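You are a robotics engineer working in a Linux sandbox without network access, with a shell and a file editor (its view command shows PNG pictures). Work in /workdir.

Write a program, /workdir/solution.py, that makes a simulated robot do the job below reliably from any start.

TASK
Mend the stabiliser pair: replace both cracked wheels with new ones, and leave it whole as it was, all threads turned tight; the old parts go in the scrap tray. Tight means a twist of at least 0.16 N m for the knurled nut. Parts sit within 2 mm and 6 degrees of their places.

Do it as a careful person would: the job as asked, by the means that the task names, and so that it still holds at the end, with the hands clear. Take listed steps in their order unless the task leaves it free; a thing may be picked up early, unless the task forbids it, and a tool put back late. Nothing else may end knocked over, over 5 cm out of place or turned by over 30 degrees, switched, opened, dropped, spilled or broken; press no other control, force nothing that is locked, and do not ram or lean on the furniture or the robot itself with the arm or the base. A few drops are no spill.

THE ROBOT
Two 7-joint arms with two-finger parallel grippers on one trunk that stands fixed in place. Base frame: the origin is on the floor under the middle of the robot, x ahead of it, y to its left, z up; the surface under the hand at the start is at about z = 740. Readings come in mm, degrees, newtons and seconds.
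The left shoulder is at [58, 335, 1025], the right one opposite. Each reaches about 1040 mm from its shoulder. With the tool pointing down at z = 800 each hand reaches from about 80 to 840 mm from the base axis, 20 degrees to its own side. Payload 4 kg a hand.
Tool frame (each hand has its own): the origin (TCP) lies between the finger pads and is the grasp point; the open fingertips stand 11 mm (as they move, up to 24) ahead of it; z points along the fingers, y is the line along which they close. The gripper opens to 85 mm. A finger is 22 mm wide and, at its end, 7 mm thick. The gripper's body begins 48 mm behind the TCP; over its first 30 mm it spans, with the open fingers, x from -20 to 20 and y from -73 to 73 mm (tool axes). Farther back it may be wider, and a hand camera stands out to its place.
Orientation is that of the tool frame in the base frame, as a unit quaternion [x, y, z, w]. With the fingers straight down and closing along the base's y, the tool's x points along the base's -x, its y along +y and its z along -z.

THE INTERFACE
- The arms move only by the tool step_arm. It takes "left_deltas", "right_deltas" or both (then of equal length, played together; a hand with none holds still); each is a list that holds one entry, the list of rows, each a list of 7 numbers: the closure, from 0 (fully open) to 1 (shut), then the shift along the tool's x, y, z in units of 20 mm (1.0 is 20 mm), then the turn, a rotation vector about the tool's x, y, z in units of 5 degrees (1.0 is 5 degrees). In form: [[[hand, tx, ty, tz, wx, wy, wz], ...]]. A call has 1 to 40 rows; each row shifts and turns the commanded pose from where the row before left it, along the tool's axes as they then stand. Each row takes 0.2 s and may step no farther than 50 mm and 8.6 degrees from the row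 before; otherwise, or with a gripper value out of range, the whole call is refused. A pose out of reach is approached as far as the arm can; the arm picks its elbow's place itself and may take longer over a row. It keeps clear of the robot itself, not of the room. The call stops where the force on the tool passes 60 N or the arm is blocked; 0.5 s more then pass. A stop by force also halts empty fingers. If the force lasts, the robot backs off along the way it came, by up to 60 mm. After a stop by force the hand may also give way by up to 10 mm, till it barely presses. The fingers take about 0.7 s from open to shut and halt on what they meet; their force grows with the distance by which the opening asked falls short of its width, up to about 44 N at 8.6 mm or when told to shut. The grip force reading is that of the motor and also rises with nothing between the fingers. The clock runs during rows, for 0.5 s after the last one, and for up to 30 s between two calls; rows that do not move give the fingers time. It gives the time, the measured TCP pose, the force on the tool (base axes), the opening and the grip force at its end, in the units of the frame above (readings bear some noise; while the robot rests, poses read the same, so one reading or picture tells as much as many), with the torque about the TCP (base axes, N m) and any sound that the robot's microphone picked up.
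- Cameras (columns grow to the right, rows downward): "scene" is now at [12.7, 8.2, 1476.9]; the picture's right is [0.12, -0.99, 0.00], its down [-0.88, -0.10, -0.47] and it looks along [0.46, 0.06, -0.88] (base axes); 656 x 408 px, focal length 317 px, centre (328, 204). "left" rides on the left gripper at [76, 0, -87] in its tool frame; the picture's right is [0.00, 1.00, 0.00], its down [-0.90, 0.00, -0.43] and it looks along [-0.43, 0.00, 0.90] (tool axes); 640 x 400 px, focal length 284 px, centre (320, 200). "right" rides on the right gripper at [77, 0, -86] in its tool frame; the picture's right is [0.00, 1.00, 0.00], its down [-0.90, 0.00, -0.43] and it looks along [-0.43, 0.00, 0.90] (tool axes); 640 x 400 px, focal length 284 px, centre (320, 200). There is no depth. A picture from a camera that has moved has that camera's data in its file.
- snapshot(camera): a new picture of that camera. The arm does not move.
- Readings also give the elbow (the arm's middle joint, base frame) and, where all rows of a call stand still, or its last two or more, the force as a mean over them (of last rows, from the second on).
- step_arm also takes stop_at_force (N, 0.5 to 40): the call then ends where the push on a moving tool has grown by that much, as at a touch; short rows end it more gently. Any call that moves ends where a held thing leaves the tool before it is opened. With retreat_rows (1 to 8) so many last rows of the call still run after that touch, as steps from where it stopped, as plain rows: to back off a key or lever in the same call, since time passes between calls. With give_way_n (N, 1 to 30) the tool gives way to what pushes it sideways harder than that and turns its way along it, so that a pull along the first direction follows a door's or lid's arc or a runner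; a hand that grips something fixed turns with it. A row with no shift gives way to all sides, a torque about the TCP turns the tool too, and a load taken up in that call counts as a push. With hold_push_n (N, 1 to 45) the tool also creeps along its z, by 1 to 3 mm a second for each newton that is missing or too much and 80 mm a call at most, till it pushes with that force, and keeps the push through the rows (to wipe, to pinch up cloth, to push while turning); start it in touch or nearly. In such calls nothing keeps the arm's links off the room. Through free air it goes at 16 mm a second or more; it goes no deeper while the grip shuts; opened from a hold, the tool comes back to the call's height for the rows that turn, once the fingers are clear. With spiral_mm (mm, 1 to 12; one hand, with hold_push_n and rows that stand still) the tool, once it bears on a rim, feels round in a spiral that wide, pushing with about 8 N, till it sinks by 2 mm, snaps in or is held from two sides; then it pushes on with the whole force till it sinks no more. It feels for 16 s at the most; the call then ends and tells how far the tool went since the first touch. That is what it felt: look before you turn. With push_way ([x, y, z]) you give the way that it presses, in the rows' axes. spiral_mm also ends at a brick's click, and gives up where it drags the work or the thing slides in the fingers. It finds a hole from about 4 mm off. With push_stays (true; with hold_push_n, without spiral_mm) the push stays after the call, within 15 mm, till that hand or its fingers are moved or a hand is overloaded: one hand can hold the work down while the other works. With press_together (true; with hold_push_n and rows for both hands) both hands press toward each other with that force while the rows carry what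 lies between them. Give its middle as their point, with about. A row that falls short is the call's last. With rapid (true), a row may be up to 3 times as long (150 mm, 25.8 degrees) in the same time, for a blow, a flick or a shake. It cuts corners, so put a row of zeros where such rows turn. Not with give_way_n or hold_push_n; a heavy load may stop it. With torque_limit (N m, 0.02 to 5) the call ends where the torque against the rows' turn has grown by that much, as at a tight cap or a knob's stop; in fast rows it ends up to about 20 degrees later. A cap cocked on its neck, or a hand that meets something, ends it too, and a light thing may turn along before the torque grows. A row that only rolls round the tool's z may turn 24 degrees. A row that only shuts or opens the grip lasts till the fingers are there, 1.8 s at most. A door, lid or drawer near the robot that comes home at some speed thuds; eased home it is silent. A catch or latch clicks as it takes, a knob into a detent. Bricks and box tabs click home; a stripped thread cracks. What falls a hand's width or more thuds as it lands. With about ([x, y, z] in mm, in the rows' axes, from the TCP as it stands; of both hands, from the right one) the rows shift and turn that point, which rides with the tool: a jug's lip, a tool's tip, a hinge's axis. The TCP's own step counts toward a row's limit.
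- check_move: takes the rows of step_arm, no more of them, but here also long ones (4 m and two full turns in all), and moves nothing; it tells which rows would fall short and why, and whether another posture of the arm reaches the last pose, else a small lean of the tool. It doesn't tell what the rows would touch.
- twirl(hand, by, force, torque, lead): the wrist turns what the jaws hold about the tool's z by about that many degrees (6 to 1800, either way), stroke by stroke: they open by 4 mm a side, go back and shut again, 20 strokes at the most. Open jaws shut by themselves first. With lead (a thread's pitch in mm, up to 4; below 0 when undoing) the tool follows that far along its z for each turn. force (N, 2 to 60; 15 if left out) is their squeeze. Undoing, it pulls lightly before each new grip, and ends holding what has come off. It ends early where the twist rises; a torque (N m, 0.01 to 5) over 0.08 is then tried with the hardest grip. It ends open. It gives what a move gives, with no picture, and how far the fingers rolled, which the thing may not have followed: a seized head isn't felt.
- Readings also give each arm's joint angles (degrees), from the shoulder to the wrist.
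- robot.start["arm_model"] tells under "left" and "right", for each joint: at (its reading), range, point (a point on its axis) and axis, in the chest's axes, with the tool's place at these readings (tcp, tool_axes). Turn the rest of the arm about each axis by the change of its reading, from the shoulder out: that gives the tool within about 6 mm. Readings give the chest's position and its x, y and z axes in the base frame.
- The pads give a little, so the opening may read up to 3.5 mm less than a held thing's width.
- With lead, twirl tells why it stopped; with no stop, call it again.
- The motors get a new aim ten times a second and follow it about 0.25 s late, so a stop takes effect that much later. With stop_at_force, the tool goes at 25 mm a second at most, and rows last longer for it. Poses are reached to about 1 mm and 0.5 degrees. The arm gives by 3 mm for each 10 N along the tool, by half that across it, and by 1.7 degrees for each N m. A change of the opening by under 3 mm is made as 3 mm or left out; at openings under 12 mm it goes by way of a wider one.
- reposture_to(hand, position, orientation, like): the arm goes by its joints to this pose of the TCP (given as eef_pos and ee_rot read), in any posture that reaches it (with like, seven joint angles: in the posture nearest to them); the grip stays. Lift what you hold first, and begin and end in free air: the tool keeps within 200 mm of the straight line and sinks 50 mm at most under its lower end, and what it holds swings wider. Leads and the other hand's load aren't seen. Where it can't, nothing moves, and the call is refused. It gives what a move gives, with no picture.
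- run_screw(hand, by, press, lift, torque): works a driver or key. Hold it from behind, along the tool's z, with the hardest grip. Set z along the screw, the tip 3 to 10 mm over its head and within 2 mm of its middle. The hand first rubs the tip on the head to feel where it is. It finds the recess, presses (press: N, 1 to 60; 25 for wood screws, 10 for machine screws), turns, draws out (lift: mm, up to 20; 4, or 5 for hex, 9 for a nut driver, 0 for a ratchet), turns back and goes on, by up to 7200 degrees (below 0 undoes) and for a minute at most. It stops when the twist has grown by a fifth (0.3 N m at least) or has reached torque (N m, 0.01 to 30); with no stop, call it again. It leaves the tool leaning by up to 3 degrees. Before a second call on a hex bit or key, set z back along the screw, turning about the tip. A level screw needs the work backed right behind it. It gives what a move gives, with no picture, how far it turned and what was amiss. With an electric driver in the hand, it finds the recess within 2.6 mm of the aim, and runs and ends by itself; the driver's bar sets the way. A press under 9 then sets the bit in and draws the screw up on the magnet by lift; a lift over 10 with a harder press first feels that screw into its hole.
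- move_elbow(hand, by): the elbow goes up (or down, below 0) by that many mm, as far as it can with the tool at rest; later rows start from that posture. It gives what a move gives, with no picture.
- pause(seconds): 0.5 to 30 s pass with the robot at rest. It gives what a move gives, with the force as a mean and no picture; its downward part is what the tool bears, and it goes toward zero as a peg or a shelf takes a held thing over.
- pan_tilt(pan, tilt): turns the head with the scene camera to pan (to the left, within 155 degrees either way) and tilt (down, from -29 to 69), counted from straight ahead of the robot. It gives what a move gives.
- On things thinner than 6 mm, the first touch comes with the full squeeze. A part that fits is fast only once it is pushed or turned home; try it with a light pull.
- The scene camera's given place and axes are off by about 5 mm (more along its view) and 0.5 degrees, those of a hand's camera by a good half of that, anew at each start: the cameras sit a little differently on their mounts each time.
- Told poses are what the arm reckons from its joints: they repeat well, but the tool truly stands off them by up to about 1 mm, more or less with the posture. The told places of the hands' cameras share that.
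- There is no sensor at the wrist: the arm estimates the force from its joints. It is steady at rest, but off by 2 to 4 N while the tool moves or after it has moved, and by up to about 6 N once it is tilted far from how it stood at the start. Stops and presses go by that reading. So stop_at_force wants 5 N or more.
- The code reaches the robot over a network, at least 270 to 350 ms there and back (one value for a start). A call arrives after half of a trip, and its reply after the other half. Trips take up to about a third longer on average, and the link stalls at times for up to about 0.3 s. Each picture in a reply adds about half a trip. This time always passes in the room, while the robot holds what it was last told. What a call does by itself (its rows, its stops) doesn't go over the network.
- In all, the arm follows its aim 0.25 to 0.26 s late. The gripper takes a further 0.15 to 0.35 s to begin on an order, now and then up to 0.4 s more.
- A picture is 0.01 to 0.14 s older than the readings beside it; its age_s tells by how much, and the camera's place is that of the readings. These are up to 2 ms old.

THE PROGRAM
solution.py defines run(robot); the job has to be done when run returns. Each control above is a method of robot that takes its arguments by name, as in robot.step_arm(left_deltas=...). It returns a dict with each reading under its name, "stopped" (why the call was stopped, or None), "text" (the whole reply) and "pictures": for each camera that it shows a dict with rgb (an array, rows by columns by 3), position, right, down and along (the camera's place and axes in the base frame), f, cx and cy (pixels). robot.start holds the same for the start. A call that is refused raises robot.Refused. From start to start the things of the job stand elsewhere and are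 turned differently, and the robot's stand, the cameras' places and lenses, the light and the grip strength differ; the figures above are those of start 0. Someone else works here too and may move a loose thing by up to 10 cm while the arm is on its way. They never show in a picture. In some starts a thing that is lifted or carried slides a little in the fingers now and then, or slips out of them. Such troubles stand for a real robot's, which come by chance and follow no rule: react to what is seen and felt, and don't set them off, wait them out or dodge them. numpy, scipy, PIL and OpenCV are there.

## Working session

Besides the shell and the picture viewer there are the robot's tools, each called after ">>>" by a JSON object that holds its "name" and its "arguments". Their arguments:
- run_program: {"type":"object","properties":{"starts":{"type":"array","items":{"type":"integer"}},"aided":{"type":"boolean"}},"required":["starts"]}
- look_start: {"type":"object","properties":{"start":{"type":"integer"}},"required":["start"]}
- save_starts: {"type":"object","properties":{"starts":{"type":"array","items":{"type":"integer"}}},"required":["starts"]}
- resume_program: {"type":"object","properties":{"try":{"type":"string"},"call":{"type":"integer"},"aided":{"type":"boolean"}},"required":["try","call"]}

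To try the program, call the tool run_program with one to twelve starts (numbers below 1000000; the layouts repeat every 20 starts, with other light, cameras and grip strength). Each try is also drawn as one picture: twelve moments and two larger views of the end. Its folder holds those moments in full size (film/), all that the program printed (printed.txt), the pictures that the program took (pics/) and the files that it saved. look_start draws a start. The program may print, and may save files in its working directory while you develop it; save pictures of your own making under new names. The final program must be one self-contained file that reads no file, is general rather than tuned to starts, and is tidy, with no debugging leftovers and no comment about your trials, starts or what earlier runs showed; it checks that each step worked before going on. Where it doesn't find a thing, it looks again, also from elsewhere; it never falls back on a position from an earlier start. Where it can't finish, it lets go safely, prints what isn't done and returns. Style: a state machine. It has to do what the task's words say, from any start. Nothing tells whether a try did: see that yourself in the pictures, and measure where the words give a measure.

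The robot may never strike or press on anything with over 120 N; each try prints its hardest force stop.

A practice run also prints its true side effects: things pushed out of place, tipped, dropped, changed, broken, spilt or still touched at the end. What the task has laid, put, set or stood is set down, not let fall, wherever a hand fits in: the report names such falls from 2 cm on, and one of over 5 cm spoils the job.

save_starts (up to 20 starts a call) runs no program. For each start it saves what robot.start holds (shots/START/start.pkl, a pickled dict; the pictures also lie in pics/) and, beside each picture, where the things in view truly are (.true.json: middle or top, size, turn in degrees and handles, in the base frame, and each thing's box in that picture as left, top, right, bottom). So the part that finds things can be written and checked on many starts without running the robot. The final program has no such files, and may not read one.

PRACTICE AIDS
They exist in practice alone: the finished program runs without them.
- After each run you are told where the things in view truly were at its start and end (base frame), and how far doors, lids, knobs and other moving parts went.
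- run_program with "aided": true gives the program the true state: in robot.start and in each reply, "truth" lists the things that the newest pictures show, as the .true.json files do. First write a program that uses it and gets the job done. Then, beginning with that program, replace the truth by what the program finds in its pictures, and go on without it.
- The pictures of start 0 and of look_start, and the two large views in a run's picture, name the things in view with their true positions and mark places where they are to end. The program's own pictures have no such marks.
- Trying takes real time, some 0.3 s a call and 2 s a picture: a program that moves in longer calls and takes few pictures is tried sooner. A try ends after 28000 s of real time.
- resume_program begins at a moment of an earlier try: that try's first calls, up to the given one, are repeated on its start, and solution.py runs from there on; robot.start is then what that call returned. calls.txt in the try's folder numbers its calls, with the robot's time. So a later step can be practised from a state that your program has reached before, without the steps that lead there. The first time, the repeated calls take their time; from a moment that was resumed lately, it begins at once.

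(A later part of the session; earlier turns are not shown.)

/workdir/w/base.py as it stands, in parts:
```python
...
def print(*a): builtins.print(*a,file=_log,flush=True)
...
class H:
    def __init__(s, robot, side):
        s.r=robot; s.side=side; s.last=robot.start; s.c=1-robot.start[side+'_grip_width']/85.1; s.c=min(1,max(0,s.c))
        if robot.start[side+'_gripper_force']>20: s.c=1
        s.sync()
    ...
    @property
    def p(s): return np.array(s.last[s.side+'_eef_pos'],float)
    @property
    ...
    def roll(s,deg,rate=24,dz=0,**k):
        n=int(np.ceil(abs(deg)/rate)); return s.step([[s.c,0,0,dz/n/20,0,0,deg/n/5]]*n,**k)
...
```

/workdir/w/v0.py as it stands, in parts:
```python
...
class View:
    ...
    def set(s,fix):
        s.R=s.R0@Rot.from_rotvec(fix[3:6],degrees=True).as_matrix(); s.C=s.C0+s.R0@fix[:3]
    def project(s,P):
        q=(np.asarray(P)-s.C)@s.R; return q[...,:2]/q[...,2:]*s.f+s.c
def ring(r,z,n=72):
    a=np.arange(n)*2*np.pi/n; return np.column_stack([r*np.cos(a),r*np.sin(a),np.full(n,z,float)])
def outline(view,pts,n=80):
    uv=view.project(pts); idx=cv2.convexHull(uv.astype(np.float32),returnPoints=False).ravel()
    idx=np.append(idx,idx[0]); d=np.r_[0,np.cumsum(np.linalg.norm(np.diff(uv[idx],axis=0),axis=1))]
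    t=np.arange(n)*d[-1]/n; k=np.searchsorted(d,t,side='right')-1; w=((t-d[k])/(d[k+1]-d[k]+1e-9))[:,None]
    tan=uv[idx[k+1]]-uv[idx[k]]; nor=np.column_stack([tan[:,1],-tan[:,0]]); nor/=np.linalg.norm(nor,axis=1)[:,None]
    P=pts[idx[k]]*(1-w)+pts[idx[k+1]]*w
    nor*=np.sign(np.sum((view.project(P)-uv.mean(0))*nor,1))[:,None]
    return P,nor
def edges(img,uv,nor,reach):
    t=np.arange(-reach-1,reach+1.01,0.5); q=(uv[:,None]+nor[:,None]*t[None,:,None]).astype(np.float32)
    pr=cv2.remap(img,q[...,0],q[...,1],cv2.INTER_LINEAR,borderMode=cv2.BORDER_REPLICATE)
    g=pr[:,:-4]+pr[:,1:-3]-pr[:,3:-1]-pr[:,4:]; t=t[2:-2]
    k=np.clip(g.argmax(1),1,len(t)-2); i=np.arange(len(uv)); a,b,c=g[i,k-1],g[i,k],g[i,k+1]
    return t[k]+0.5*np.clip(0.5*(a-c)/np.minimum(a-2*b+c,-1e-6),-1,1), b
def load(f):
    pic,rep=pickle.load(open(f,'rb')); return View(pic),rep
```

View /workdir/w/a.png

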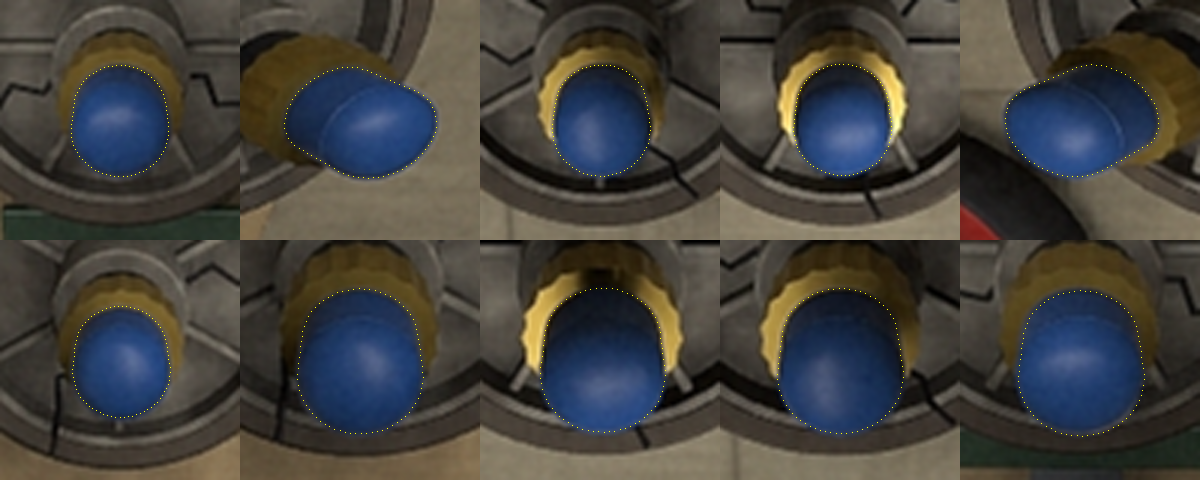

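```bash
cd /workdir && cat >> w/v0.py <<'E'
def ortho(view,z,x0,x1,y0,y1,res,img=None):
    xs=np.arange(x1,x0,-res); ys=np.arange(y1,y0,-res)
    P=np.stack([*np.meshgrid(xs,ys,indexing='ij'),np.full((len(xs),len(ys)),z)],-1)
    uv=view.project(P).astype(np.float32)
    return cv2.remap(view.rgb if img is None else img,uv[...,0],uv[...,1],cv2.INTER_LINEAR)
E
cat > w/t2.py <<'E'
exec(open('w/v0.py').read())
import json
tiles=[]
def lc(c): c=np.log(np.asarray(c,float)+4); return np.round([c[0]-c[1],c[1]-c[2],np.exp(c.mean())],2)
for i in range(20):
    s=pickle.load(open(f'shots/{i}/start.pkl','rb')); th=json.load(open(f'shots/{i}/pics/000_scene.true.json'))['things']
    A=np.mean([t['centre'] for t in th if t['name']=='cracked wheel'],0)
    v=View(s['pictures']['scene'])
    im=ortho(v,740,A[0]-300,A[0]+500,A[1]-750,A[1]+750,4).astype(np.uint8).copy()
    for dx in(-200,-100): cv2.line(im,(0,(500-dx)//4),(375,(500-dx)//4),(0,255,0))
    tiles.append(im)
    def col(v,P):
        uv=v.project(np.array(P,float)); 
        if not(3<uv[0]<636 and 3<uv[1]<396): return None
        return lc(cv2.getRectSubPix(v.rgb,(3,3),tuple(map(float,uv))).reshape(-1,3).mean(0))
    tray=[t for t in th if t['name']=='scrap tray'][0]; tc=tray.get('top',tray.get('centre'))
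    w=min([t['centre'] for t in th if t['name']=='new red wheel'])
    if i%2==0: print(i,v.f,'table',col(v,[A[0]-120,A[1],740]),'board',col(v,[A[0]+110,A[1],760]),'tray',col(v,tc),'cap',col(v,[A[0],A[1]+85,853]),'red',col(v,np.array(w)+[0,28,0]))
cv2.imwrite('w/a.png',np.vstack([np.hstack(tiles[i*4:i*4+4]) for i in range(5)])[...,::-1])
E
python3 w/t2.py
```

```text
0 316.7 table [6.0000e-02 2.0000e-01 1.2896e+02] board [  0.13   0.31 127.19] tray [-1.0000e-02  5.0000e-02  1.0222e+02] cap [-0.33 -0.41 74.86] red [ 1.13  0.17 42.1 ]
2 249.6 table [4.0000e-02 1.8000e-01 1.3566e+02] board [  0.13   0.3  123.43] tray [-0.000e+00  3.000e-02  8.898e+01] cap [-0.33 -0.42 76.84] red [ 1.16  0.11 46.04]
4 277.6 table [1.0000e-02 1.1000e-01 1.3932e+02] board [8.000e-02 2.200e-01 1.346e+02] tray [-6.000e-02 -5.000e-02  9.703e+01] cap [-0.43 -0.54 81.52] red [1.09e+00 5.00e-02 5.41e+01]
6 288.8 table [9.0000e-02 2.2000e-01 1.7353e+02] board [  0.16   0.33 159.68] tray [2.0000e-02 8.0000e-02 1.0986e+02] cap [-0.15 -0.21 94.67] red [ 1.09  0.2  69.96]
8 303.1 table [4.0000e-02 2.0000e-01 1.8161e+02] board [1.1000e-01 3.1000e-01 1.5591e+02] tray [-2.0000e-02  5.0000e-02  1.5374e+02] cap [-8.000e-02  2.500e-01  8.515e+01] red [ 1.25  0.19 47.72]
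10 317.0 table [1.0000e-01 2.0000e-01 1.5239e+02] board [  0.17   0.3  144.06] tray [5.000e-02 6.000e-02 8.686e+01] cap [ -0.32  -0.42 108.05] red [ 1.21  0.17 51.81]
12 335.1 table [7.0000e-02 2.5000e-01 1.3948e+02] board [  0.15   0.36 127.93] tray [2.0000e-02 9.0000e-02 1.0501e+02] cap [-0.31 -0.32 67.81] red [ 1.08  0.17 61.84]
14 263.9 table [1.2000e-01 2.7000e-01 1.4438e+02] board [  0.19   0.37 140.31] tray [7.0000e-02 1.3000e-01 1.0548e+02] cap [ -0.31  -0.34 119.05] red [ 1.23  0.29 56.46]
16 284.7 table [6.0000e-02 1.9000e-01 1.4855e+02] board [  0.14   0.29 139.73] tray [0.0000e+00 4.0000e-02 1.1025e+02] cap [ -0.37  -0.44 111.71] red [ 1.18  0.17 53.34]
18 283.7 table [6.000e-02 1.900e-01 1.595e+02] board [1.3000e-01 3.0000e-01 1.5928e+02] tray [-0.0000e+00  4.0000e-02  1.4056e+02] cap [-3.0000e-02 -9.0000e-02  1.0585e+02] red [ 1.25  0.18 44.66]
```

View /workdir/w/a.png

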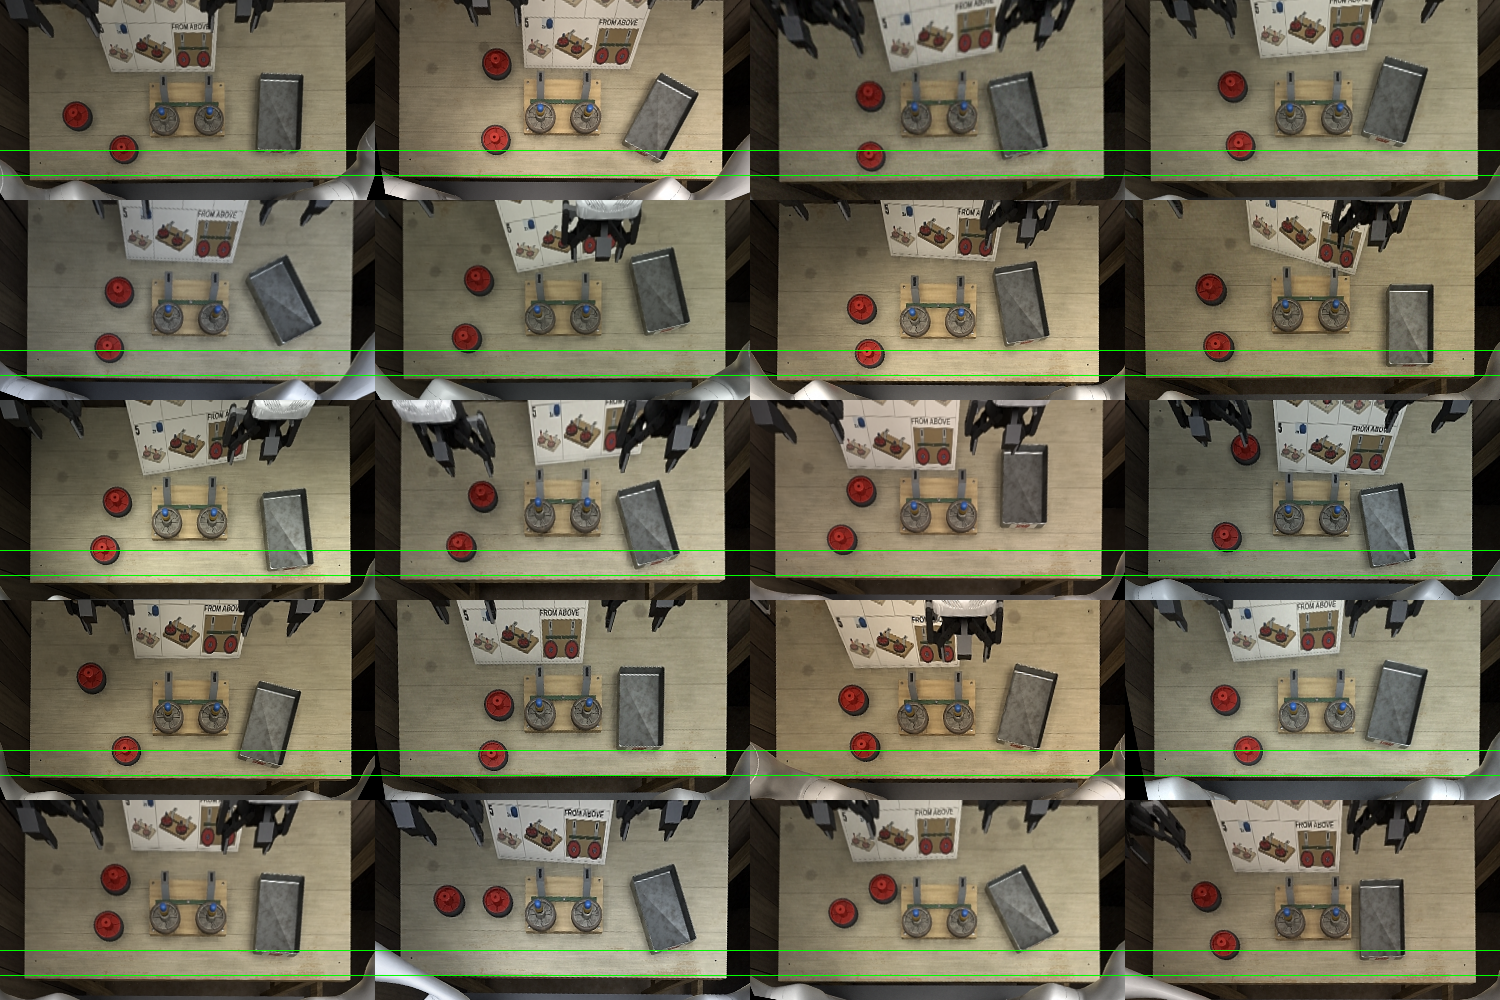

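```bash
cd /workdir && cat > w/t3.py <<'E'
exec(open('w/v0.py').read())
np.set_printoptions(suppress=True,precision=2)
fix=np.array([-0.5,4.39,-4.42,0.08,0.11,0.04])
def feat(v,k):
    l=np.log(cv2.GaussianBlur(v.rgb,(0,0),0.6)+12)
    return {'red':l[...,0]-l[...,1],'yel':(l[...,0]+l[...,1])/2-l[...,2],'dark':-l[...,0],'nred':l[...,1]-l[...,0],'bright':l[...,0]}[k]
tiles=[]
def fit(name,files,x,model,half,z):
    vs=[load(f)[0] for f in files]; x=np.array(x,float)
    for v in vs: v.set(fix)
    for reach in (5,3,2,2):
        obs=[]
        for v in vs:
            for j,(pts,k) in enumerate(model(x)):
                P,n=outline(v,pts); uv=v.project(P); t,g=edges(feat(v,k),uv,n,reach); obs.append((v,j,uv+n*t[:,None],n))
        def res(x):
            m=model(x); return np.concatenate([(v.project(m[j][0])@n.T).max(0)-(e*n).sum(1) for v,j,e,n in obs])
        r=least_squares(res,x,loss='cauchy',f_scale=0.5); x=r.x
    print(name,x,np.median(abs(r.fun)))
    v=vs[0]; c=v.project(np.r_[x[:2],z]).astype(int); s=300/(2*half); im=cv2.resize(cv2.getRectSubPix(v.rgb,(2*half,2*half),tuple(map(float,c))),(300,300),interpolation=cv2.INTER_CUBIC).clip(0,255).astype(np.uint8)
    for pts,k in model(x):
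        for u in v.project(outline(v,pts)[0]): cv2.circle(im,tuple(np.round((u-c+half)*s-.5).astype(int)),0,(0,255,255))
    tiles.append(im)
d='runs/007_start0/'
o=lambda x:np.r_[x[:2],0]
fit('collar',[d+'collar820.pkl',d+'collar_pre.pkl'],[259,31,13,6,750],lambda x:[(np.vstack([ring(x[2],740),ring(x[2],x[4])])+o(x),'dark')],40,745)
fit('nut',[d+'nut820.pkl',d+'nut_pre.pkl'],[258,-39,14.7,5.3,752],lambda x:[(np.vstack([ring(x[2],740),ring(x[2],x[4])])+o(x),'yel'),(ring(x[3],752)+o(x),'dark')],40,745)
fit('wheel',[d+'collar_on.pkl',d+'collar_above.pkl',d+'nut_above.pkl'],[394,-34,46,798,18,816],lambda x:[(ring(x[2],x[3])+o(x),'red')],110,798)
fit('tyre',[d+'collar_on.pkl',d+'collar_above.pkl',d+'nut_above.pkl'],[394,-34,57,781,793],lambda x:[(np.vstack([ring(x[2],x[3]),ring(x[2],x[4])])+o(x),'dark')],110,798)
cv2.imwrite('w/b.png',np.hstack(tiles)[...,::-1])
# board
t=[]
for f,z in (('006_start0/axle_far',760),('005_start0/calA0',760),('005_start0/calA1',760)):
    v=load('runs/'+f+'.pkl')[0]; v.set(fix); im=ortho(v,z,300,620,-150,250,1).clip(0,255).astype(np.uint8).copy()
    for x in range(300,620,50): cv2.line(im,(0,620-x),(400,620-x),(0,255,0)); cv2.putText(im,str(x),(0,618-x),0,0.35,(0,255,255))
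    for y in range(-150,250,50): cv2.line(im,(250-y,0),(250-y,8),(0,255,0)); cv2.putText(im,str(y),(240-y,20),0,0.35,(0,255,255))
    t.append(im)
cv2.imwrite('w/a.png',np.vstack([np.hstack(tiles),np.hstack(t)])[...,::-1])
# bracket height by two views
E
python3 w/t3.py
```

```text
collar [258.41  29.59  13.05   5.66 747.94] 0.2204671756299632
nut [258.91 -39.82  14.56   4.84 752.7 ] 0.39369538397824755
wheel [394.12 -34.06  47.33 792.03  18.   816.  ] 0.8152007341835343
tyre [394.29 -34.46  56.52 779.67 795.1 ] 0.42932120743824953
```

View /workdir/w/a.png

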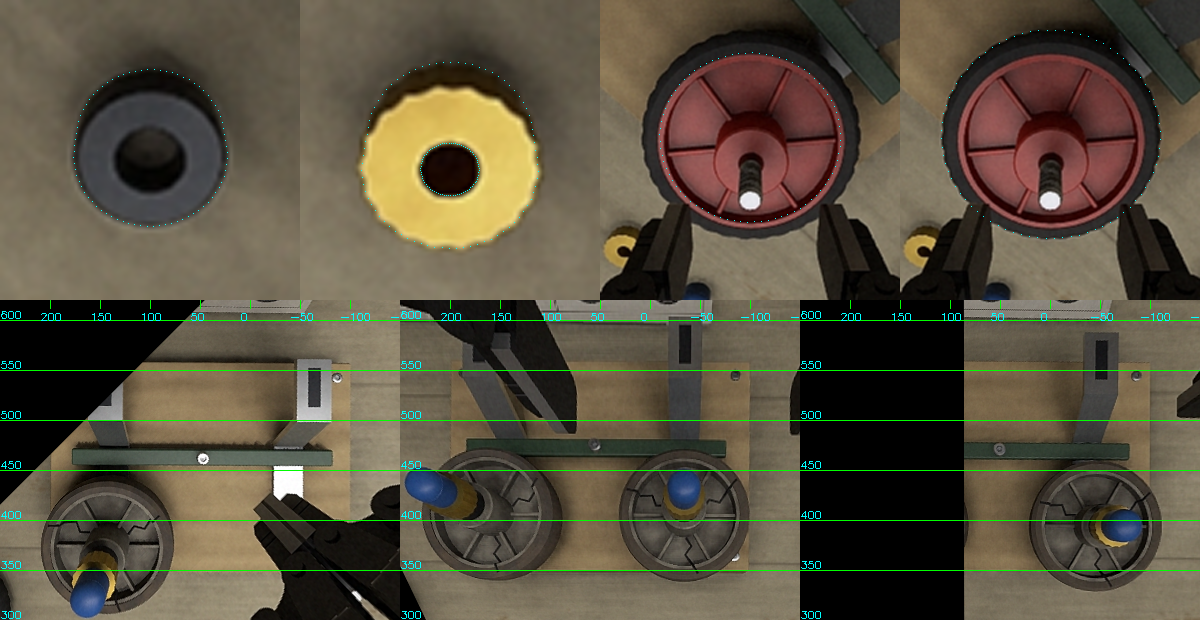

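```bash
mkdir -p /workdir/src && cd /workdir && cat > src/a_parts.py <<'E'
"""Mend the stabiliser pair: swap both cracked wheels for new ones.

Each axle is stripped (cap, nut, collar, wheel) and the pair is built up again in the
leaflet's order. Things are found with the cameras, and each step is checked by sight
or by touch. Lengths are in mm, angles in degrees, forces in N and twists in N m.
"""
from collections import Counter
from dataclasses import dataclass
from functools import cached_property

import cv2
import numpy as np
from scipy.optimize import least_squares
from scipy.spatial.transform import Rotation

UP = np.array([0.0, 0.0, 1.0])


# ---------------------------------------------------------------- geometry

def turn_about(axis, degrees):
    return Rotation.from_euler(axis, degrees, degrees=True).as_matrix()


def from_rotvec(degrees):
    return Rotation.from_rotvec(degrees, degrees=True).as_matrix()


def to_rotvec(matrix):
    return Rotation.from_matrix(matrix).as_rotvec(degrees=True)


def at_height(place, z):
    return np.array([place[0], place[1], z], float)


def gap(a, b):
    """Level distance between two places."""
    return float(np.hypot(a[0] - b[0], a[1] - b[1]))


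def heading(vector):
    return float(np.degrees(np.arctan2(vector[1], vector[0])))


def rings(*profile):
    """Points on a turned shape, given as (radius, height) pairs."""
    a = np.radians(np.arange(0, 360, 6))
    return np.vstack([np.column_stack([r * np.cos(a), r * np.sin(a), np.full(a.size, float(z))])
                      for r, z in profile])


def lattice(xs, ys, zs):
    return np.array([[x, y, z] for x in xs for y in ys for z in zs], float)


@dataclass
class Pose:
    """Where a thing is: the middle of its underside, and its axes."""
    origin: np.ndarray
    axes: np.ndarray

    @classmethod
    def upright(cls, origin, yaw=0.0):
        return cls(np.array(origin, float), turn_about("z", yaw))

    @property
    def axis(self):
        return self.axes[:, 2]

    @property
    def tilt(self):
        return float(np.degrees(np.arccos(np.clip(self.axis[2], -1, 1))))

    def place(self, points):
        return np.asarray(points, float) @ self.axes.T + self.origin

    def local(self, points):
        return (np.asarray(points, float) - self.origin) @ self.axes


# ---------------------------------------------------------------- the product

@dataclass(frozen=True, eq=False)
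class Kind:
    name: str
    radius: float
    height: float
    width: float      # across the faces that are gripped
    seat: float       # underside above the table when it is fitted
    grip: float       # TCP above the underside in a straight grip
    contours: tuple   # (tint that is higher inside, points whose outline is the contour)


CAP = Kind("end cap", 11, 19, 22, 99, 26, (
    ("blue", rings((10.8, 0), (10.8, 12.7), (10, 15.1), (8.3, 16.8), (5.4, 18.2), (1, 19))),))
NUT = Kind("knurled nut", 15, 12, 29.8, 86, 25.2, (
    ("brass", rings((14.6, 0), (14.6, 12))), ("dark", rings((4.9, 12)))))
COLLAR = Kind("axle collar", 13, 10, 26, 76, 25.4, (
    ("black", rings((13, 0), (13, 10))),))
NEW_WHEEL = Kind("new wheel", 57.5, 40, 36, 36, 47, (
    ("red", rings((45, 24))), ("dark", rings((5.5, 40)))))
OLD_WHEEL = Kind("cracked wheel", 57.5, 40, 36, 36, 47, (
    ("any", rings((56.5, 4), (56.5, 20))), ("any", rings((45, 24))), ("dark", rings((5.5, 40)))))

TABLE_GUESS = 740.0
AXLE_SPACING = 170.0
AXLE_TOP = 110.0           # above the table, as are the next two
STACK_TOP = CAP.seat + CAP.height
THREAD_START = 95.0        # underside of a nut that rests on the thread
PITCH = 1.5
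TYRE_HEIGHT = 24.0
TRAY_HALF = np.array([150.0, 85.0])
TRAY_RIM, TRAY_FLOOR = 36.0, 4.0
TRAY_CONTOURS = (("grey", lattice((-150, 150), (-85, 85), (0, TRAY_RIM))),)
# Board, cross bar and brackets: x range, y range and top, from midway between the axles.
FRAME_BOXES = ((-47, 165, -151, 151, 21), (58, 78, -135, 135, 36),
               (76, 165, -101, -69, 75), (76, 165, 69, 101, 75))
E
cat > src/b_vision.py <<'E'


# ---------------------------------------------------------------- seeing

class View:
    """A picture and its camera; `fix` is a shift and a turn that correct the camera's mount."""

    def __init__(self, picture, fix=(0, 0, 0, 0, 0, 0), blockers=()):
        self.rgb = picture["rgb"]
        self.focal = picture["f"]
        self.centre = np.array([picture["cx"], picture["cy"]]) - 0.5
        self.told_place = np.array(picture["position"], float)
        self.told_axes = from_rotvec(to_rotvec(
            np.column_stack([picture["right"], picture["down"], picture["along"]])))
        self.blockers = blockers
        self.correct(fix)

    def correct(self, fix):
        self.place = self.told_place + self.told_axes @ np.asarray(fix[:3], float)
        self.axes = self.told_axes @ from_rotvec(np.asarray(fix[3:], float))

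    def project(self, points):
        q = (np.asarray(points, float) - self.place) @ self.axes
        return q[..., :2] / np.maximum(q[..., 2:], 1.0) * self.focal + self.centre

    @cached_property
    def clear(self):
        """1 where the picture shows the room, 0 at its border and on the hand itself."""
        mask = np.zeros(self.rgb.shape[:2], np.float32)
        mask[3:-3, 3:-3] = 1
        for points in self.blockers:
            cv2.fillConvexPoly(mask, cv2.convexHull(self.project(points).astype(np.int32)), 0)
        return mask

    @cached_property
    def tints(self):
        """Logarithmic colour measures, which hardly change with the brightness."""
        smooth = cv2.GaussianBlur(self.rgb.astype(np.float32), (0, 0), 0.7)
        r, g, b = np.moveaxis(np.log(smooth + 8), 2, 0)
        peak = np.maximum(np.maximum(r, g), b)
        return {"blue": b - r, "brass": g - b, "red": r - g, "dark": -peak, "any": g,
                "grey": 2 * (b - r), "black": -peak - 1.2 * np.clip(g - b, 0, 0.4)}

    @staticmethod
    def sample(image, pixels):
        pixels = np.atleast_3d(pixels).astype(np.float32)
        return cv2.remap(image, pixels[..., 0], pixels[..., 1], cv2.INTER_LINEAR)

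    def sees(self, points):
        return self.sample(self.clear, self.project(points).reshape(1, -1, 2))[0] > 0.99

    def plan(self, tint, grid):
        """A tint at a grid of points, and which of these points are in view."""
        pixels = self.project(grid)
        return self.sample(self.tints[tint], pixels), self.sample(self.clear, pixels) > 0.99


def level_grid(centre, span, step):
    offsets = np.arange(-span, span + step / 2, step)
    dx, dy = np.meshgrid(offsets, offsets, indexing="ij")
    return np.stack([dx, dy, np.zeros_like(dx)], -1) + centre


def peaks(score, grid, floor, apart):
    """Grid points at the local maxima of a score, the best first."""
    top = (score >= cv2.dilate(score, np.ones((apart, apart), np.uint8))) & (score > floor)
    found = []
    for k in np.argsort(-score[top])[:12]:
        point = grid[top][k]
        if all(gap(point, other) > apart / 2 * gap(grid[0, 0], grid[0, 1]) for other in found):
            found.append(point)
    return found


def colour_spots(view, kind, centre, span):
    """Places on the level of `centre` where a patch of the part's size and colour stands out."""
    tint, points = kind.contours[0]
    grid = level_grid(centre, span, np.hypot(points[:, 0], points[:, 1]).max() / 6)
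    image, seen = view.plan(tint, grid)

    def mean(size, least):
        disc = cv2.getStructuringElement(cv2.MORPH_ELLIPSE, (size, size)).astype(np.float32)
        disc /= disc.sum()
        share = cv2.filter2D(seen.astype(np.float32), -1, disc)
        total = cv2.filter2D(image * seen, -1, disc)
        return np.where(share > least, total / np.maximum(share, least), np.nan)

    outside = mean(5, 0.5)
    around = np.array([np.roll(outside, (round(11 * np.cos(a)), round(11 * np.sin(a))), (0, 1))
                       for a in np.radians(np.arange(0, 360, 45))])
    enough = np.isfinite(around).sum(0) >= 5
    rival = np.sort(np.nan_to_num(around, nan=-99), 0)[-3]
    score = np.nan_to_num(np.where(enough, mean(11, 0.7) - rival, 0))
    return peaks(score.astype(np.float32), grid, 0.5 if tint == "red" else 0.22, 11)


def round_spots(view, kind, centre, span):
    """Places on the level of `centre` that are ringed by edges out to the part's radius."""
    step = 2.0
    grid = level_grid(centre, span + kind.radius, step)
    image, seen = view.plan("any", grid)
    seen = cv2.erode(seen.astype(np.uint8), np.ones((5, 5), np.uint8))
    slope = cv2.Sobel(image, cv2.CV_32F, 0, 1) + 1j * cv2.Sobel(image, cv2.CV_32F, 1, 0)
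    way = seen * slope ** 2 / (np.abs(slope) ** 2 + 0.1)
    offset = level_grid(np.zeros(3), 62, step) @ np.array([1, 1j, 0])
    band = (np.abs(offset) > 0.68 * kind.radius) & (np.abs(offset) < 1.05 * kind.radius)
    ring = band * np.exp(2j * np.angle(offset)) / band.sum()
    score = sum(cv2.filter2D(part(way).astype(np.float32), -1, part(ring).astype(np.float32))
                for part in (np.real, np.imag))
    return peaks(score, grid, 0.16, 41)


def spots(view, kind, centre, span):
    return (round_spots if kind is OLD_WHEEL else colour_spots)(view, kind, centre, span)


def outline(view, pose, points, count=64):
    """Evenly spread points of a convex shape's outline, and their outward normals in the picture."""
    pixels = view.project(pose.place(points))
    hull = cv2.convexHull(pixels.astype(np.float32), returnPoints=False).ravel()
    hull = np.append(hull, hull[0])
    sides = np.diff(pixels[hull], axis=0)
    lengths = np.linalg.norm(sides, axis=1) + 1e-9
    starts = np.cumsum(lengths) - lengths
    run = np.arange(count) * lengths.sum() / count
    k = np.searchsorted(starts, run, side="right") - 1
    share = ((run - starts[k]) / lengths[k])[:, None]
    normals = sides[k, ::-1] * [1, -1] / lengths[k, None]
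    normals *= np.sign(np.sum((pixels[hull[k]] - pixels.mean(0)) * normals, 1))[:, None]
    return points[hull[k]] * (1 - share) + points[hull[k + 1]] * share, normals


def trace(view, tint, pose, points, reach):
    """Seek the picture's edge along each normal of an outline, up to `reach` pixels off."""
    points, normals = outline(view, pose, points)
    seen = view.sees(pose.place(points))
    pixels = view.project(pose.place(points))
    steps = np.arange(-reach - 1, reach + 1.01, 0.5)
    profile = view.sample(view.tints[tint], pixels[:, None] + normals[:, None] * steps[:, None])
    fall = (profile[:, :-4] + profile[:, 1:-3] - profile[:, 3:-1] - profile[:, 4:]) / 2
    if tint == "any":
        fall = np.abs(fall)
    k = np.clip(fall.argmax(1), 1, fall.shape[1] - 2)
    before, best, after = (fall[np.arange(k.size), k + d] for d in (-1, 0, 1))
    nudge = np.clip(0.5 * (before - after) / np.minimum(before - 2 * best + after, -1e-6), -1, 1)
    edges = pixels + normals * (steps[k + 2] + 0.5 * nudge)[:, None]
    weights = np.clip(best / 0.12 - 0.3, 0, 1)
    return view, points[seen], normals[seen], edges[seen], weights[seen]


def fit(views, contours, start, slack, reaches=(7, 4, 2, 2)):
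    """Fit a pose to the edges in some views.

    `slack` is how far it may be off: level, in height, in tilt and in yaw.
    Returns the pose and the share of its outlines that lies on edges.
    """
    scale = np.array(slack, float)[[0, 0, 1, 2, 2, 3]]
    pivot = np.array([0, 0, contours[0][1][:, 2].mean()])

    def posed(x):
        axes = from_rotvec(x[3:] * scale[3:]) @ start.axes
        return Pose(start.place(pivot) + x[:3] * scale[:3] - axes @ pivot, axes)

    def misses(x):
        pose = posed(x)
        return np.concatenate([np.sum((view.project(pose.place(points)) - edges) * normals, 1)
                               for view, points, normals, edges, _ in traces])

    x = np.zeros(6)
    for reach in reaches:
        traces = [trace(view, tint, posed(x), points, reach) for view in views for tint, points in contours]
        weights = np.concatenate([t[4] for t in traces])
        if weights.size < 20:
            return start, 0.0
        x = least_squares(lambda x: np.append(misses(x) * weights, x), x,
                          loss="cauchy", f_scale=0.3 + reach / 6, max_nfev=15).x
    return posed(x), float(np.mean((np.abs(misses(x)) < 1.1) * weights))


def wood_map(view, grid, sample_points):
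    """Where a grid shows bare table, judged by the colour at points that mostly lie on it."""
    bare = view.plan("any", grid)[1]
    for tint, margin in (("red", 0.07), ("brass", 0.085), ("any", 0.75)):
        wood = np.median(view.plan(tint, sample_points)[0])
        bare &= np.abs(cv2.medianBlur(view.plan(tint, grid)[0], 3) - wood) < margin
    return bare


def find_tray(view, centre, sample_points):
    """The tray's pose: a grey oblong with table round it. None if there is none."""
    step = 5.0
    grid = level_grid(centre + UP * TRAY_RIM / 2, 700, step)
    image, seen = view.plan("grey", grid)
    wood = np.median(view.plan("grey", sample_points)[0])
    grey = (np.clip((image - wood) / 0.3, 0, 1) * seen).astype(np.float32)
    offsets = level_grid(np.zeros(3), 210, step)
    best, start = 0.5, None
    for yaw in range(-90, 90, 4):
        beyond = (np.abs(offsets @ turn_about("z", yaw))[..., :2] - TRAY_HALF).max(-1)
        inside, band = beyond < 0, (beyond > 8) & (beyond < 35)
        score = cv2.filter2D(grey, -1, (inside / inside.sum() - band / band.sum()).astype(np.float32))
        if score.max() > best:
            best = score.max()
            start = Pose.upright(at_height(grid[score == best][0], centre[2]), yaw)
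    if start is None:
        return None
    pose, quality = fit([view], TRAY_CONTOURS, start, (10, 0, 0, 4), (4, 3, 2))
    return pose if quality > 0.45 else None


def finger_tips(opening):
    """How far the fingertips stand ahead of the TCP at an opening."""
    return np.sqrt(57.5 ** 2 - (opening / 2 - 5.5) ** 2) - 33.1


def hand_blockers(opening):
    """Convex pieces, in the tool frame, that cover the hand in its own camera's picture."""
    tip, inner = finger_tips(opening), opening / 2 - 0.5
    pad = lattice((-13, 13), (inner, inner + 9), (tip + 1, tip - 40))
    links = np.vstack([lattice((-15, 15), (inner + 2, inner + 17), (tip - 18, tip - 40)),
                       lattice((-21, 21), (inner + 2, inner + 34), (-30,)),
                       lattice((-21, 21), (10, inner + 40), (-60,))])
    palm = lattice((-30, 25), (-60, 60), (-44, -70))
    return [palm] + [piece * [1, side, 1] for piece in (pad, links) for side in (1, -1)]
E
cat > w/lib.py <<'E'
import pickle,json,glob,time,sys
exec(open('/workdir/src/a_parts.py').read()+open('/workdir/src/b_vision.py').read())
np.set_printoptions(suppress=True,precision=2,linewidth=200)
def load(f,side='right',fix=(-0.5,4.39,-4.42,0.08,0.11,0.04)):
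    pic,rep=pickle.load(open(f,'rb'))
    tool=Pose(np.array(rep[side+'_eef_pos']),Rotation.from_quat(rep[side+'_ee_rot']).as_matrix())
    v=View(pic,fix,[tool.place(b) for b in hand_blockers(rep[side+'_grip_width'])]); v.tool=tool; v.rep=rep
    return v
def tile(v,contours,pose,half=None,size=250,label=''):
    px=v.project(pose.place(contours[0][1])); c=px.mean(0).astype(int); half=half or int(np.abs(px-c).max()*1.35)+4; s=size/(2*half)
    rgb=v.rgb.astype(np.float32); rgb[...,0]+=40*(1-v.clear)
    im=cv2.resize(cv2.getRectSubPix(rgb,(2*half,2*half),tuple(map(float,c))),(size,size),interpolation=cv2.INTER_CUBIC).clip(0,255).astype(np.uint8)
    for k,pts in contours:
        for u in v.project(pose.place(outline(v,pose,pts)[0])): cv2.circle(im,tuple(np.round((u-c+half)*s-.5).astype(int)),1,(0,255,255),-1) if size>400 else cv2.circle(im,tuple(np.round((u-c+half)*s-.5).astype(int)),0,(0,255,255))
    cv2.putText(im,label,(2,12),0,0.4,(255,255,0)); return im
def sheet(tiles,cols,out='/workdir/w/a.png'):
    tiles=list(tiles)+[np.zeros_like(tiles[0])]*(-len(tiles)%cols)
    cv2.imwrite(out,np.vstack([np.hstack(tiles[i:i+cols]) for i in range(0,len(tiles),cols)])[...,::-1])
E
cat > w/t4.py <<'E'
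exec(open('w/lib.py').read())
def ring_fit(name,files,x,model,tint):
    vs=[load(f) for f in files]; x=np.array(x,float)
    for reach in (6,4,2,2,2):
        P=Pose.upright([x[0],x[1],0]); obs=[trace(v,tint,P,model(x),reach) for v in vs]
        def res(x): return np.concatenate([((v.project(model(x)+[x[0],x[1],0])@n.T).max(0)-(e*n).sum(1))*w for v,_,n,e,w in obs])
        r=least_squares(res,x,loss='cauchy',f_scale=0.5); x=r.x
    print(name,x,np.median(abs(r.fun)))
d='runs/007_start0/'
red=[d+'collar_on.pkl',d+'collar_above.pkl',d+'nut_above.pkl',d+'nut_in.pkl']
ring_fit('rim',red,[394,-34,45,800],lambda x:rings((x[2],x[3])),'red')
old=[f'runs/005_start0/cal{a}{i}.pkl' for a in 'AB' for i in range(4)]
ring_fit('oldrim',old,[394,-34,45,800],lambda x:rings((x[2],x[3])),'any')
ring_fit('oldrim in',old,[394,-34,41.5,800],lambda x:rings((x[2],x[3])),'any')
ring_fit('oldtyre',old,[394,-34,57,780,796],lambda x:rings((x[2],x[3]),(x[2],x[4])),'any')
T=[]
for f,k in [('005_start0/cap_grip',CAP),('005_start0/cap_held',CAP),('006_start0/nut_held',NUT),('007_start0/nut_above',NUT),('006_start0/collar_held',COLLAR),('006_start0/old_held',OLD_WHEEL)]:
    v=load('runs/'+f+'.pkl'); s=Pose.upright(v.tool.origin-UP*k.grip); t=time.time()
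    p,q=fit([v],k.contours,s,(3,3,5,0)); print(f,v.tool.local(p.origin),round(p.tilt,1),round(q,2),round(time.time()-t,2)); T.append(tile(v,k.contours,p))
for f,k,c in [('007_start0/collar820',COLLAR,[260,30,745]),('007_start0/nut820',NUT,[260,-40,746]),('007_start0/nut820',COLLAR,[260,-40,746]),('006_start0/collar_on',CAP,[300,-40,749]),('007_start0/collar_on',NEW_WHEEL,[395,-35,800]),('005_start0/calA1',OLD_WHEEL,[395,-35,800])]:
    v=load('runs/'+f+'.pkl'); t=time.time()
    for j,s in enumerate(spots(v,k,np.array(c,float),200)):
        z=k.contours[0][1][:,2].mean() if k is not OLD_WHEEL else 24
        p,q=fit([v],k.contours,Pose.upright(s-UP*z),(5,0,0,0)); print(f,k.name,s,p.origin,round(q,2),round(time.time()-t,2))
        if j==0: T.append(tile(v,k.contours,p))
sheet(T,6)
E
python3 w/t4.py
```

```text
Traceback (most recent call last):
  File "/workdir/w/t4.py", line 11, in <module>
    ring_fit('rim',red,[394,-34,45,800],lambda x:rings((x[2],x[3])),'red')
    ~~~~~~~~^^^^^^^^^^^^^^^^^^^^^^^^^^^^^^^^^^^^^^^^^^^^^^^^^^^^^^^^^^^^^^
  File "/workdir/w/t4.py", line 3, in ring_fit
    vs=[load(f) for f in files]; x=np.array(x,float)
        ~~~~^^^
  File "<string>", line 6, in load
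KeyError: 'right_eef_pos'
```

View /workdir/w/a.png

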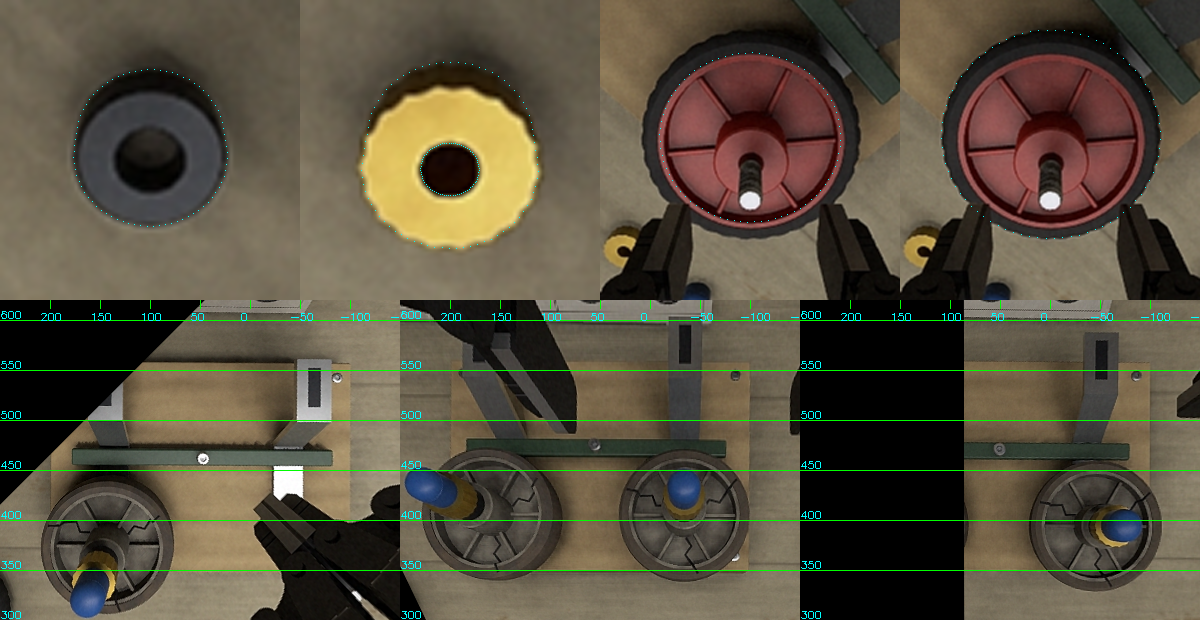

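```bash
cd /workdir && python3 - <<'E'
import re
s=open('w/lib.py').read()
a=s.index('def load'); b=s.index('def tile')
s=s[:a]+'''_s0=pickle.load(open('/workdir/shots/0/start.pkl','rb'))
def load(f,side='right',fix=(-0.5,4.39,-4.42,0.08,0.11,0.04),w=85):
    pic,rep=pickle.load(open(f,'rb'))
    t0=Pose(np.array(_s0[side+'_eef_pos']),Rotation.from_quat(_s0[side+'_ee_rot']).as_matrix()); c0=View(_s0['pictures'][side]); c=View(pic)
    R=c.axes@c0.axes.T@t0.axes; tool=Pose(c.place-R@t0.local(c0.place),R)
    v=View(pic,fix,[tool.place(b) for b in hand_blockers(w)]); v.tool=tool; v.rep=rep
    return v
'''+s[b:]
open('w/lib.py','w').write(s)
s=open('w/t4.py').read().replace("v=load('runs/'+f+'.pkl'); s=Pose","v=load('runs/'+f+'.pkl',w=k.width); s=Pose").replace("v=load('runs/'+f+'.pkl'); t=time","v=load('runs/'+f+'.pkl',w=85 if 'cal' in f else 48); t=time")
open('w/t4.py','w').write(s)
E
python3 w/t4.py
```

```text
rim [394.02 -33.78  47.22 792.27] 0.5939712337493892
oldrim [394.16 -33.74  44.41 798.11] 0.2048921449729164
oldrim in [394.17 -33.74  44.41 798.11] 0.20388693359994647
oldtyre [394.14 -33.78  56.69 781.88 795.89] 0.3480979077211188
005_start0/cap_grip [ 2.77  0.1  24.73] 12.2 0.9 0.05
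005_start0/cap_held [-2.24  0.44 29.14] 4.3 0.86 0.04
006_start0/nut_held [-1.2   1.   27.38] 0.8 0.71 0.04
007_start0/nut_above [ 0.21  0.95 27.46] 0.2 0.85 0.04
006_start0/collar_held [-2.06  0.94 28.84] 4.4 0.98 0.03
006_start0/old_held [ 0.96  0.98 47.35] 1.6 0.74 0.06
007_start0/collar820 axle collar [172.67 -24.83 745.  ] [167.15 -25.21 740.  ] 0.54 0.06
007_start0/collar820 axle collar [174.83  68.33 745.  ] [167.96  71.33 740.  ] 0.37 0.09
007_start0/collar820 axle collar [179.17  -7.5  745.  ] [182.17  -2.1  740.  ] 0.25 0.11
007_start0/collar820 axle collar [174.83 122.5  745.  ] [168.16 122.28 740.  ] 0.24 0.14
007_start0/collar820 axle collar [174.83 176.67 745.  ] [169.05 179.16 740.  ] 0.24 0.17
007_start0/collar820 axle collar [411.    -3.17 745.  ] [412.34  -7.01 740.  ] 0.28 0.22
007_start0/collar820 axle collar [261.5  31.5 745. ] [258.52  29.81 740.  ] 0.97 0.24
007_start0/collar820 axle collar [ 385.  -137.5  745. ] [ 379.81 -133.5   740.  ] 0.21 0.28
007_start0/collar820 axle collar [359.   -70.33 745.  ] [357.79 -66.68 740.  ] 0.22 0.32
007_start0/collar820 axle collar [352.5  -87.67 745.  ] [349.08 -89.56 740.  ] 0.12 0.35
007_start0/collar820 axle collar [411.   -61.67 745.  ] [414.2  -66.04 740.  ] 0.27 0.38
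007_start0/collar820 axle collar [352.5  -48.67 745.  ] [355.99 -50.91 740.  ] 0.21 0.41
007_start0/nut820 knurled nut [259.53 -38.03 746.  ] [258.56 -40.13 740.  ] 0.87 0.05
007_start0/nut820 axle collar [179.17   0.5  746.  ] [184.3    2.08 741.  ] 0.3 0.05
007_start0/nut820 axle collar [181.33 -92.67 746.  ] [168.12 -94.29 741.  ] 0.47 0.08
007_start0/nut820 axle collar [177.  104.5 746. ] [169.81 105.97 741.  ] 0.26 0.12
007_start0/nut820 axle collar [177.   78.5 746. ] [169.68  79.59 741.  ] 0.27 0.16
007_start0/nut820 axle collar [361.17 -19.   746.  ] [357.61 -17.63 741.  ] 0.17 0.2
007_start0/nut820 axle collar [185.67 -77.5  746.  ] [183.94 -73.96 741.  ] 0.25 0.22
007_start0/nut820 axle collar [261.5  26.5 746. ] [258.36  27.5  741.  ] 0.67 0.25
007_start0/nut820 axle collar [354.67 -45.   746.  ] [357.63 -45.76 741.  ] 0.19 0.27
007_start0/nut820 axle collar [356.83 -75.33 746.  ] [357.66 -76.27 741.  ] 0.1 0.31
007_start0/nut820 axle collar [ 404.5  -118.67  746.  ] [ 402.06 -120.92  741.  ] 0.29 0.34
007_start0/nut820 axle collar [352.5  -62.33 746.  ] [353.75 -64.11 741.  ] 0.16 0.38
007_start0/nut820 axle collar [ 341.67 -220.5   746.  ] [ 345.15 -218.89  741.  ] 0.06 0.41
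006_start0/collar_on end cap [ 254.8 -112.2  749. ] [ 253.62 -111.4   735.37] 0.78 0.04
006_start0/collar_on end cap [467.2  37.2 749. ] [465.57  35.41 735.37] 0.12 0.09
006_start0/collar_on end cap [467.2  12.  749. ] [468.48  12.07 735.37] 0.16 0.13
006_start0/collar_on end cap [467.2 -76.2 749. ] [466.02 -73.63 735.37] 0.3 0.18
006_start0/collar_on end cap [496.  -45.6 749. ] [493.73 -40.87 735.37] 0.17 0.2
007_start0/collar_on new wheel [390.  -32.5 800. ] [394.78 -34.01 776.  ] 0.42 0.05
005_start0/calA1 cracked wheel [395.5 -30.5 800. ] [394.28 -33.62 776.  ] 0.5 0.08
005_start0/calA1 cracked wheel [ 413.5 -124.5  800. ] [ 412.39 -129.75  776.  ] 0.14 0.14
005_start0/calA1 cracked wheel [623.5   3.5 800. ] [627.36   1.96 776.  ] 0.21 0.2
```

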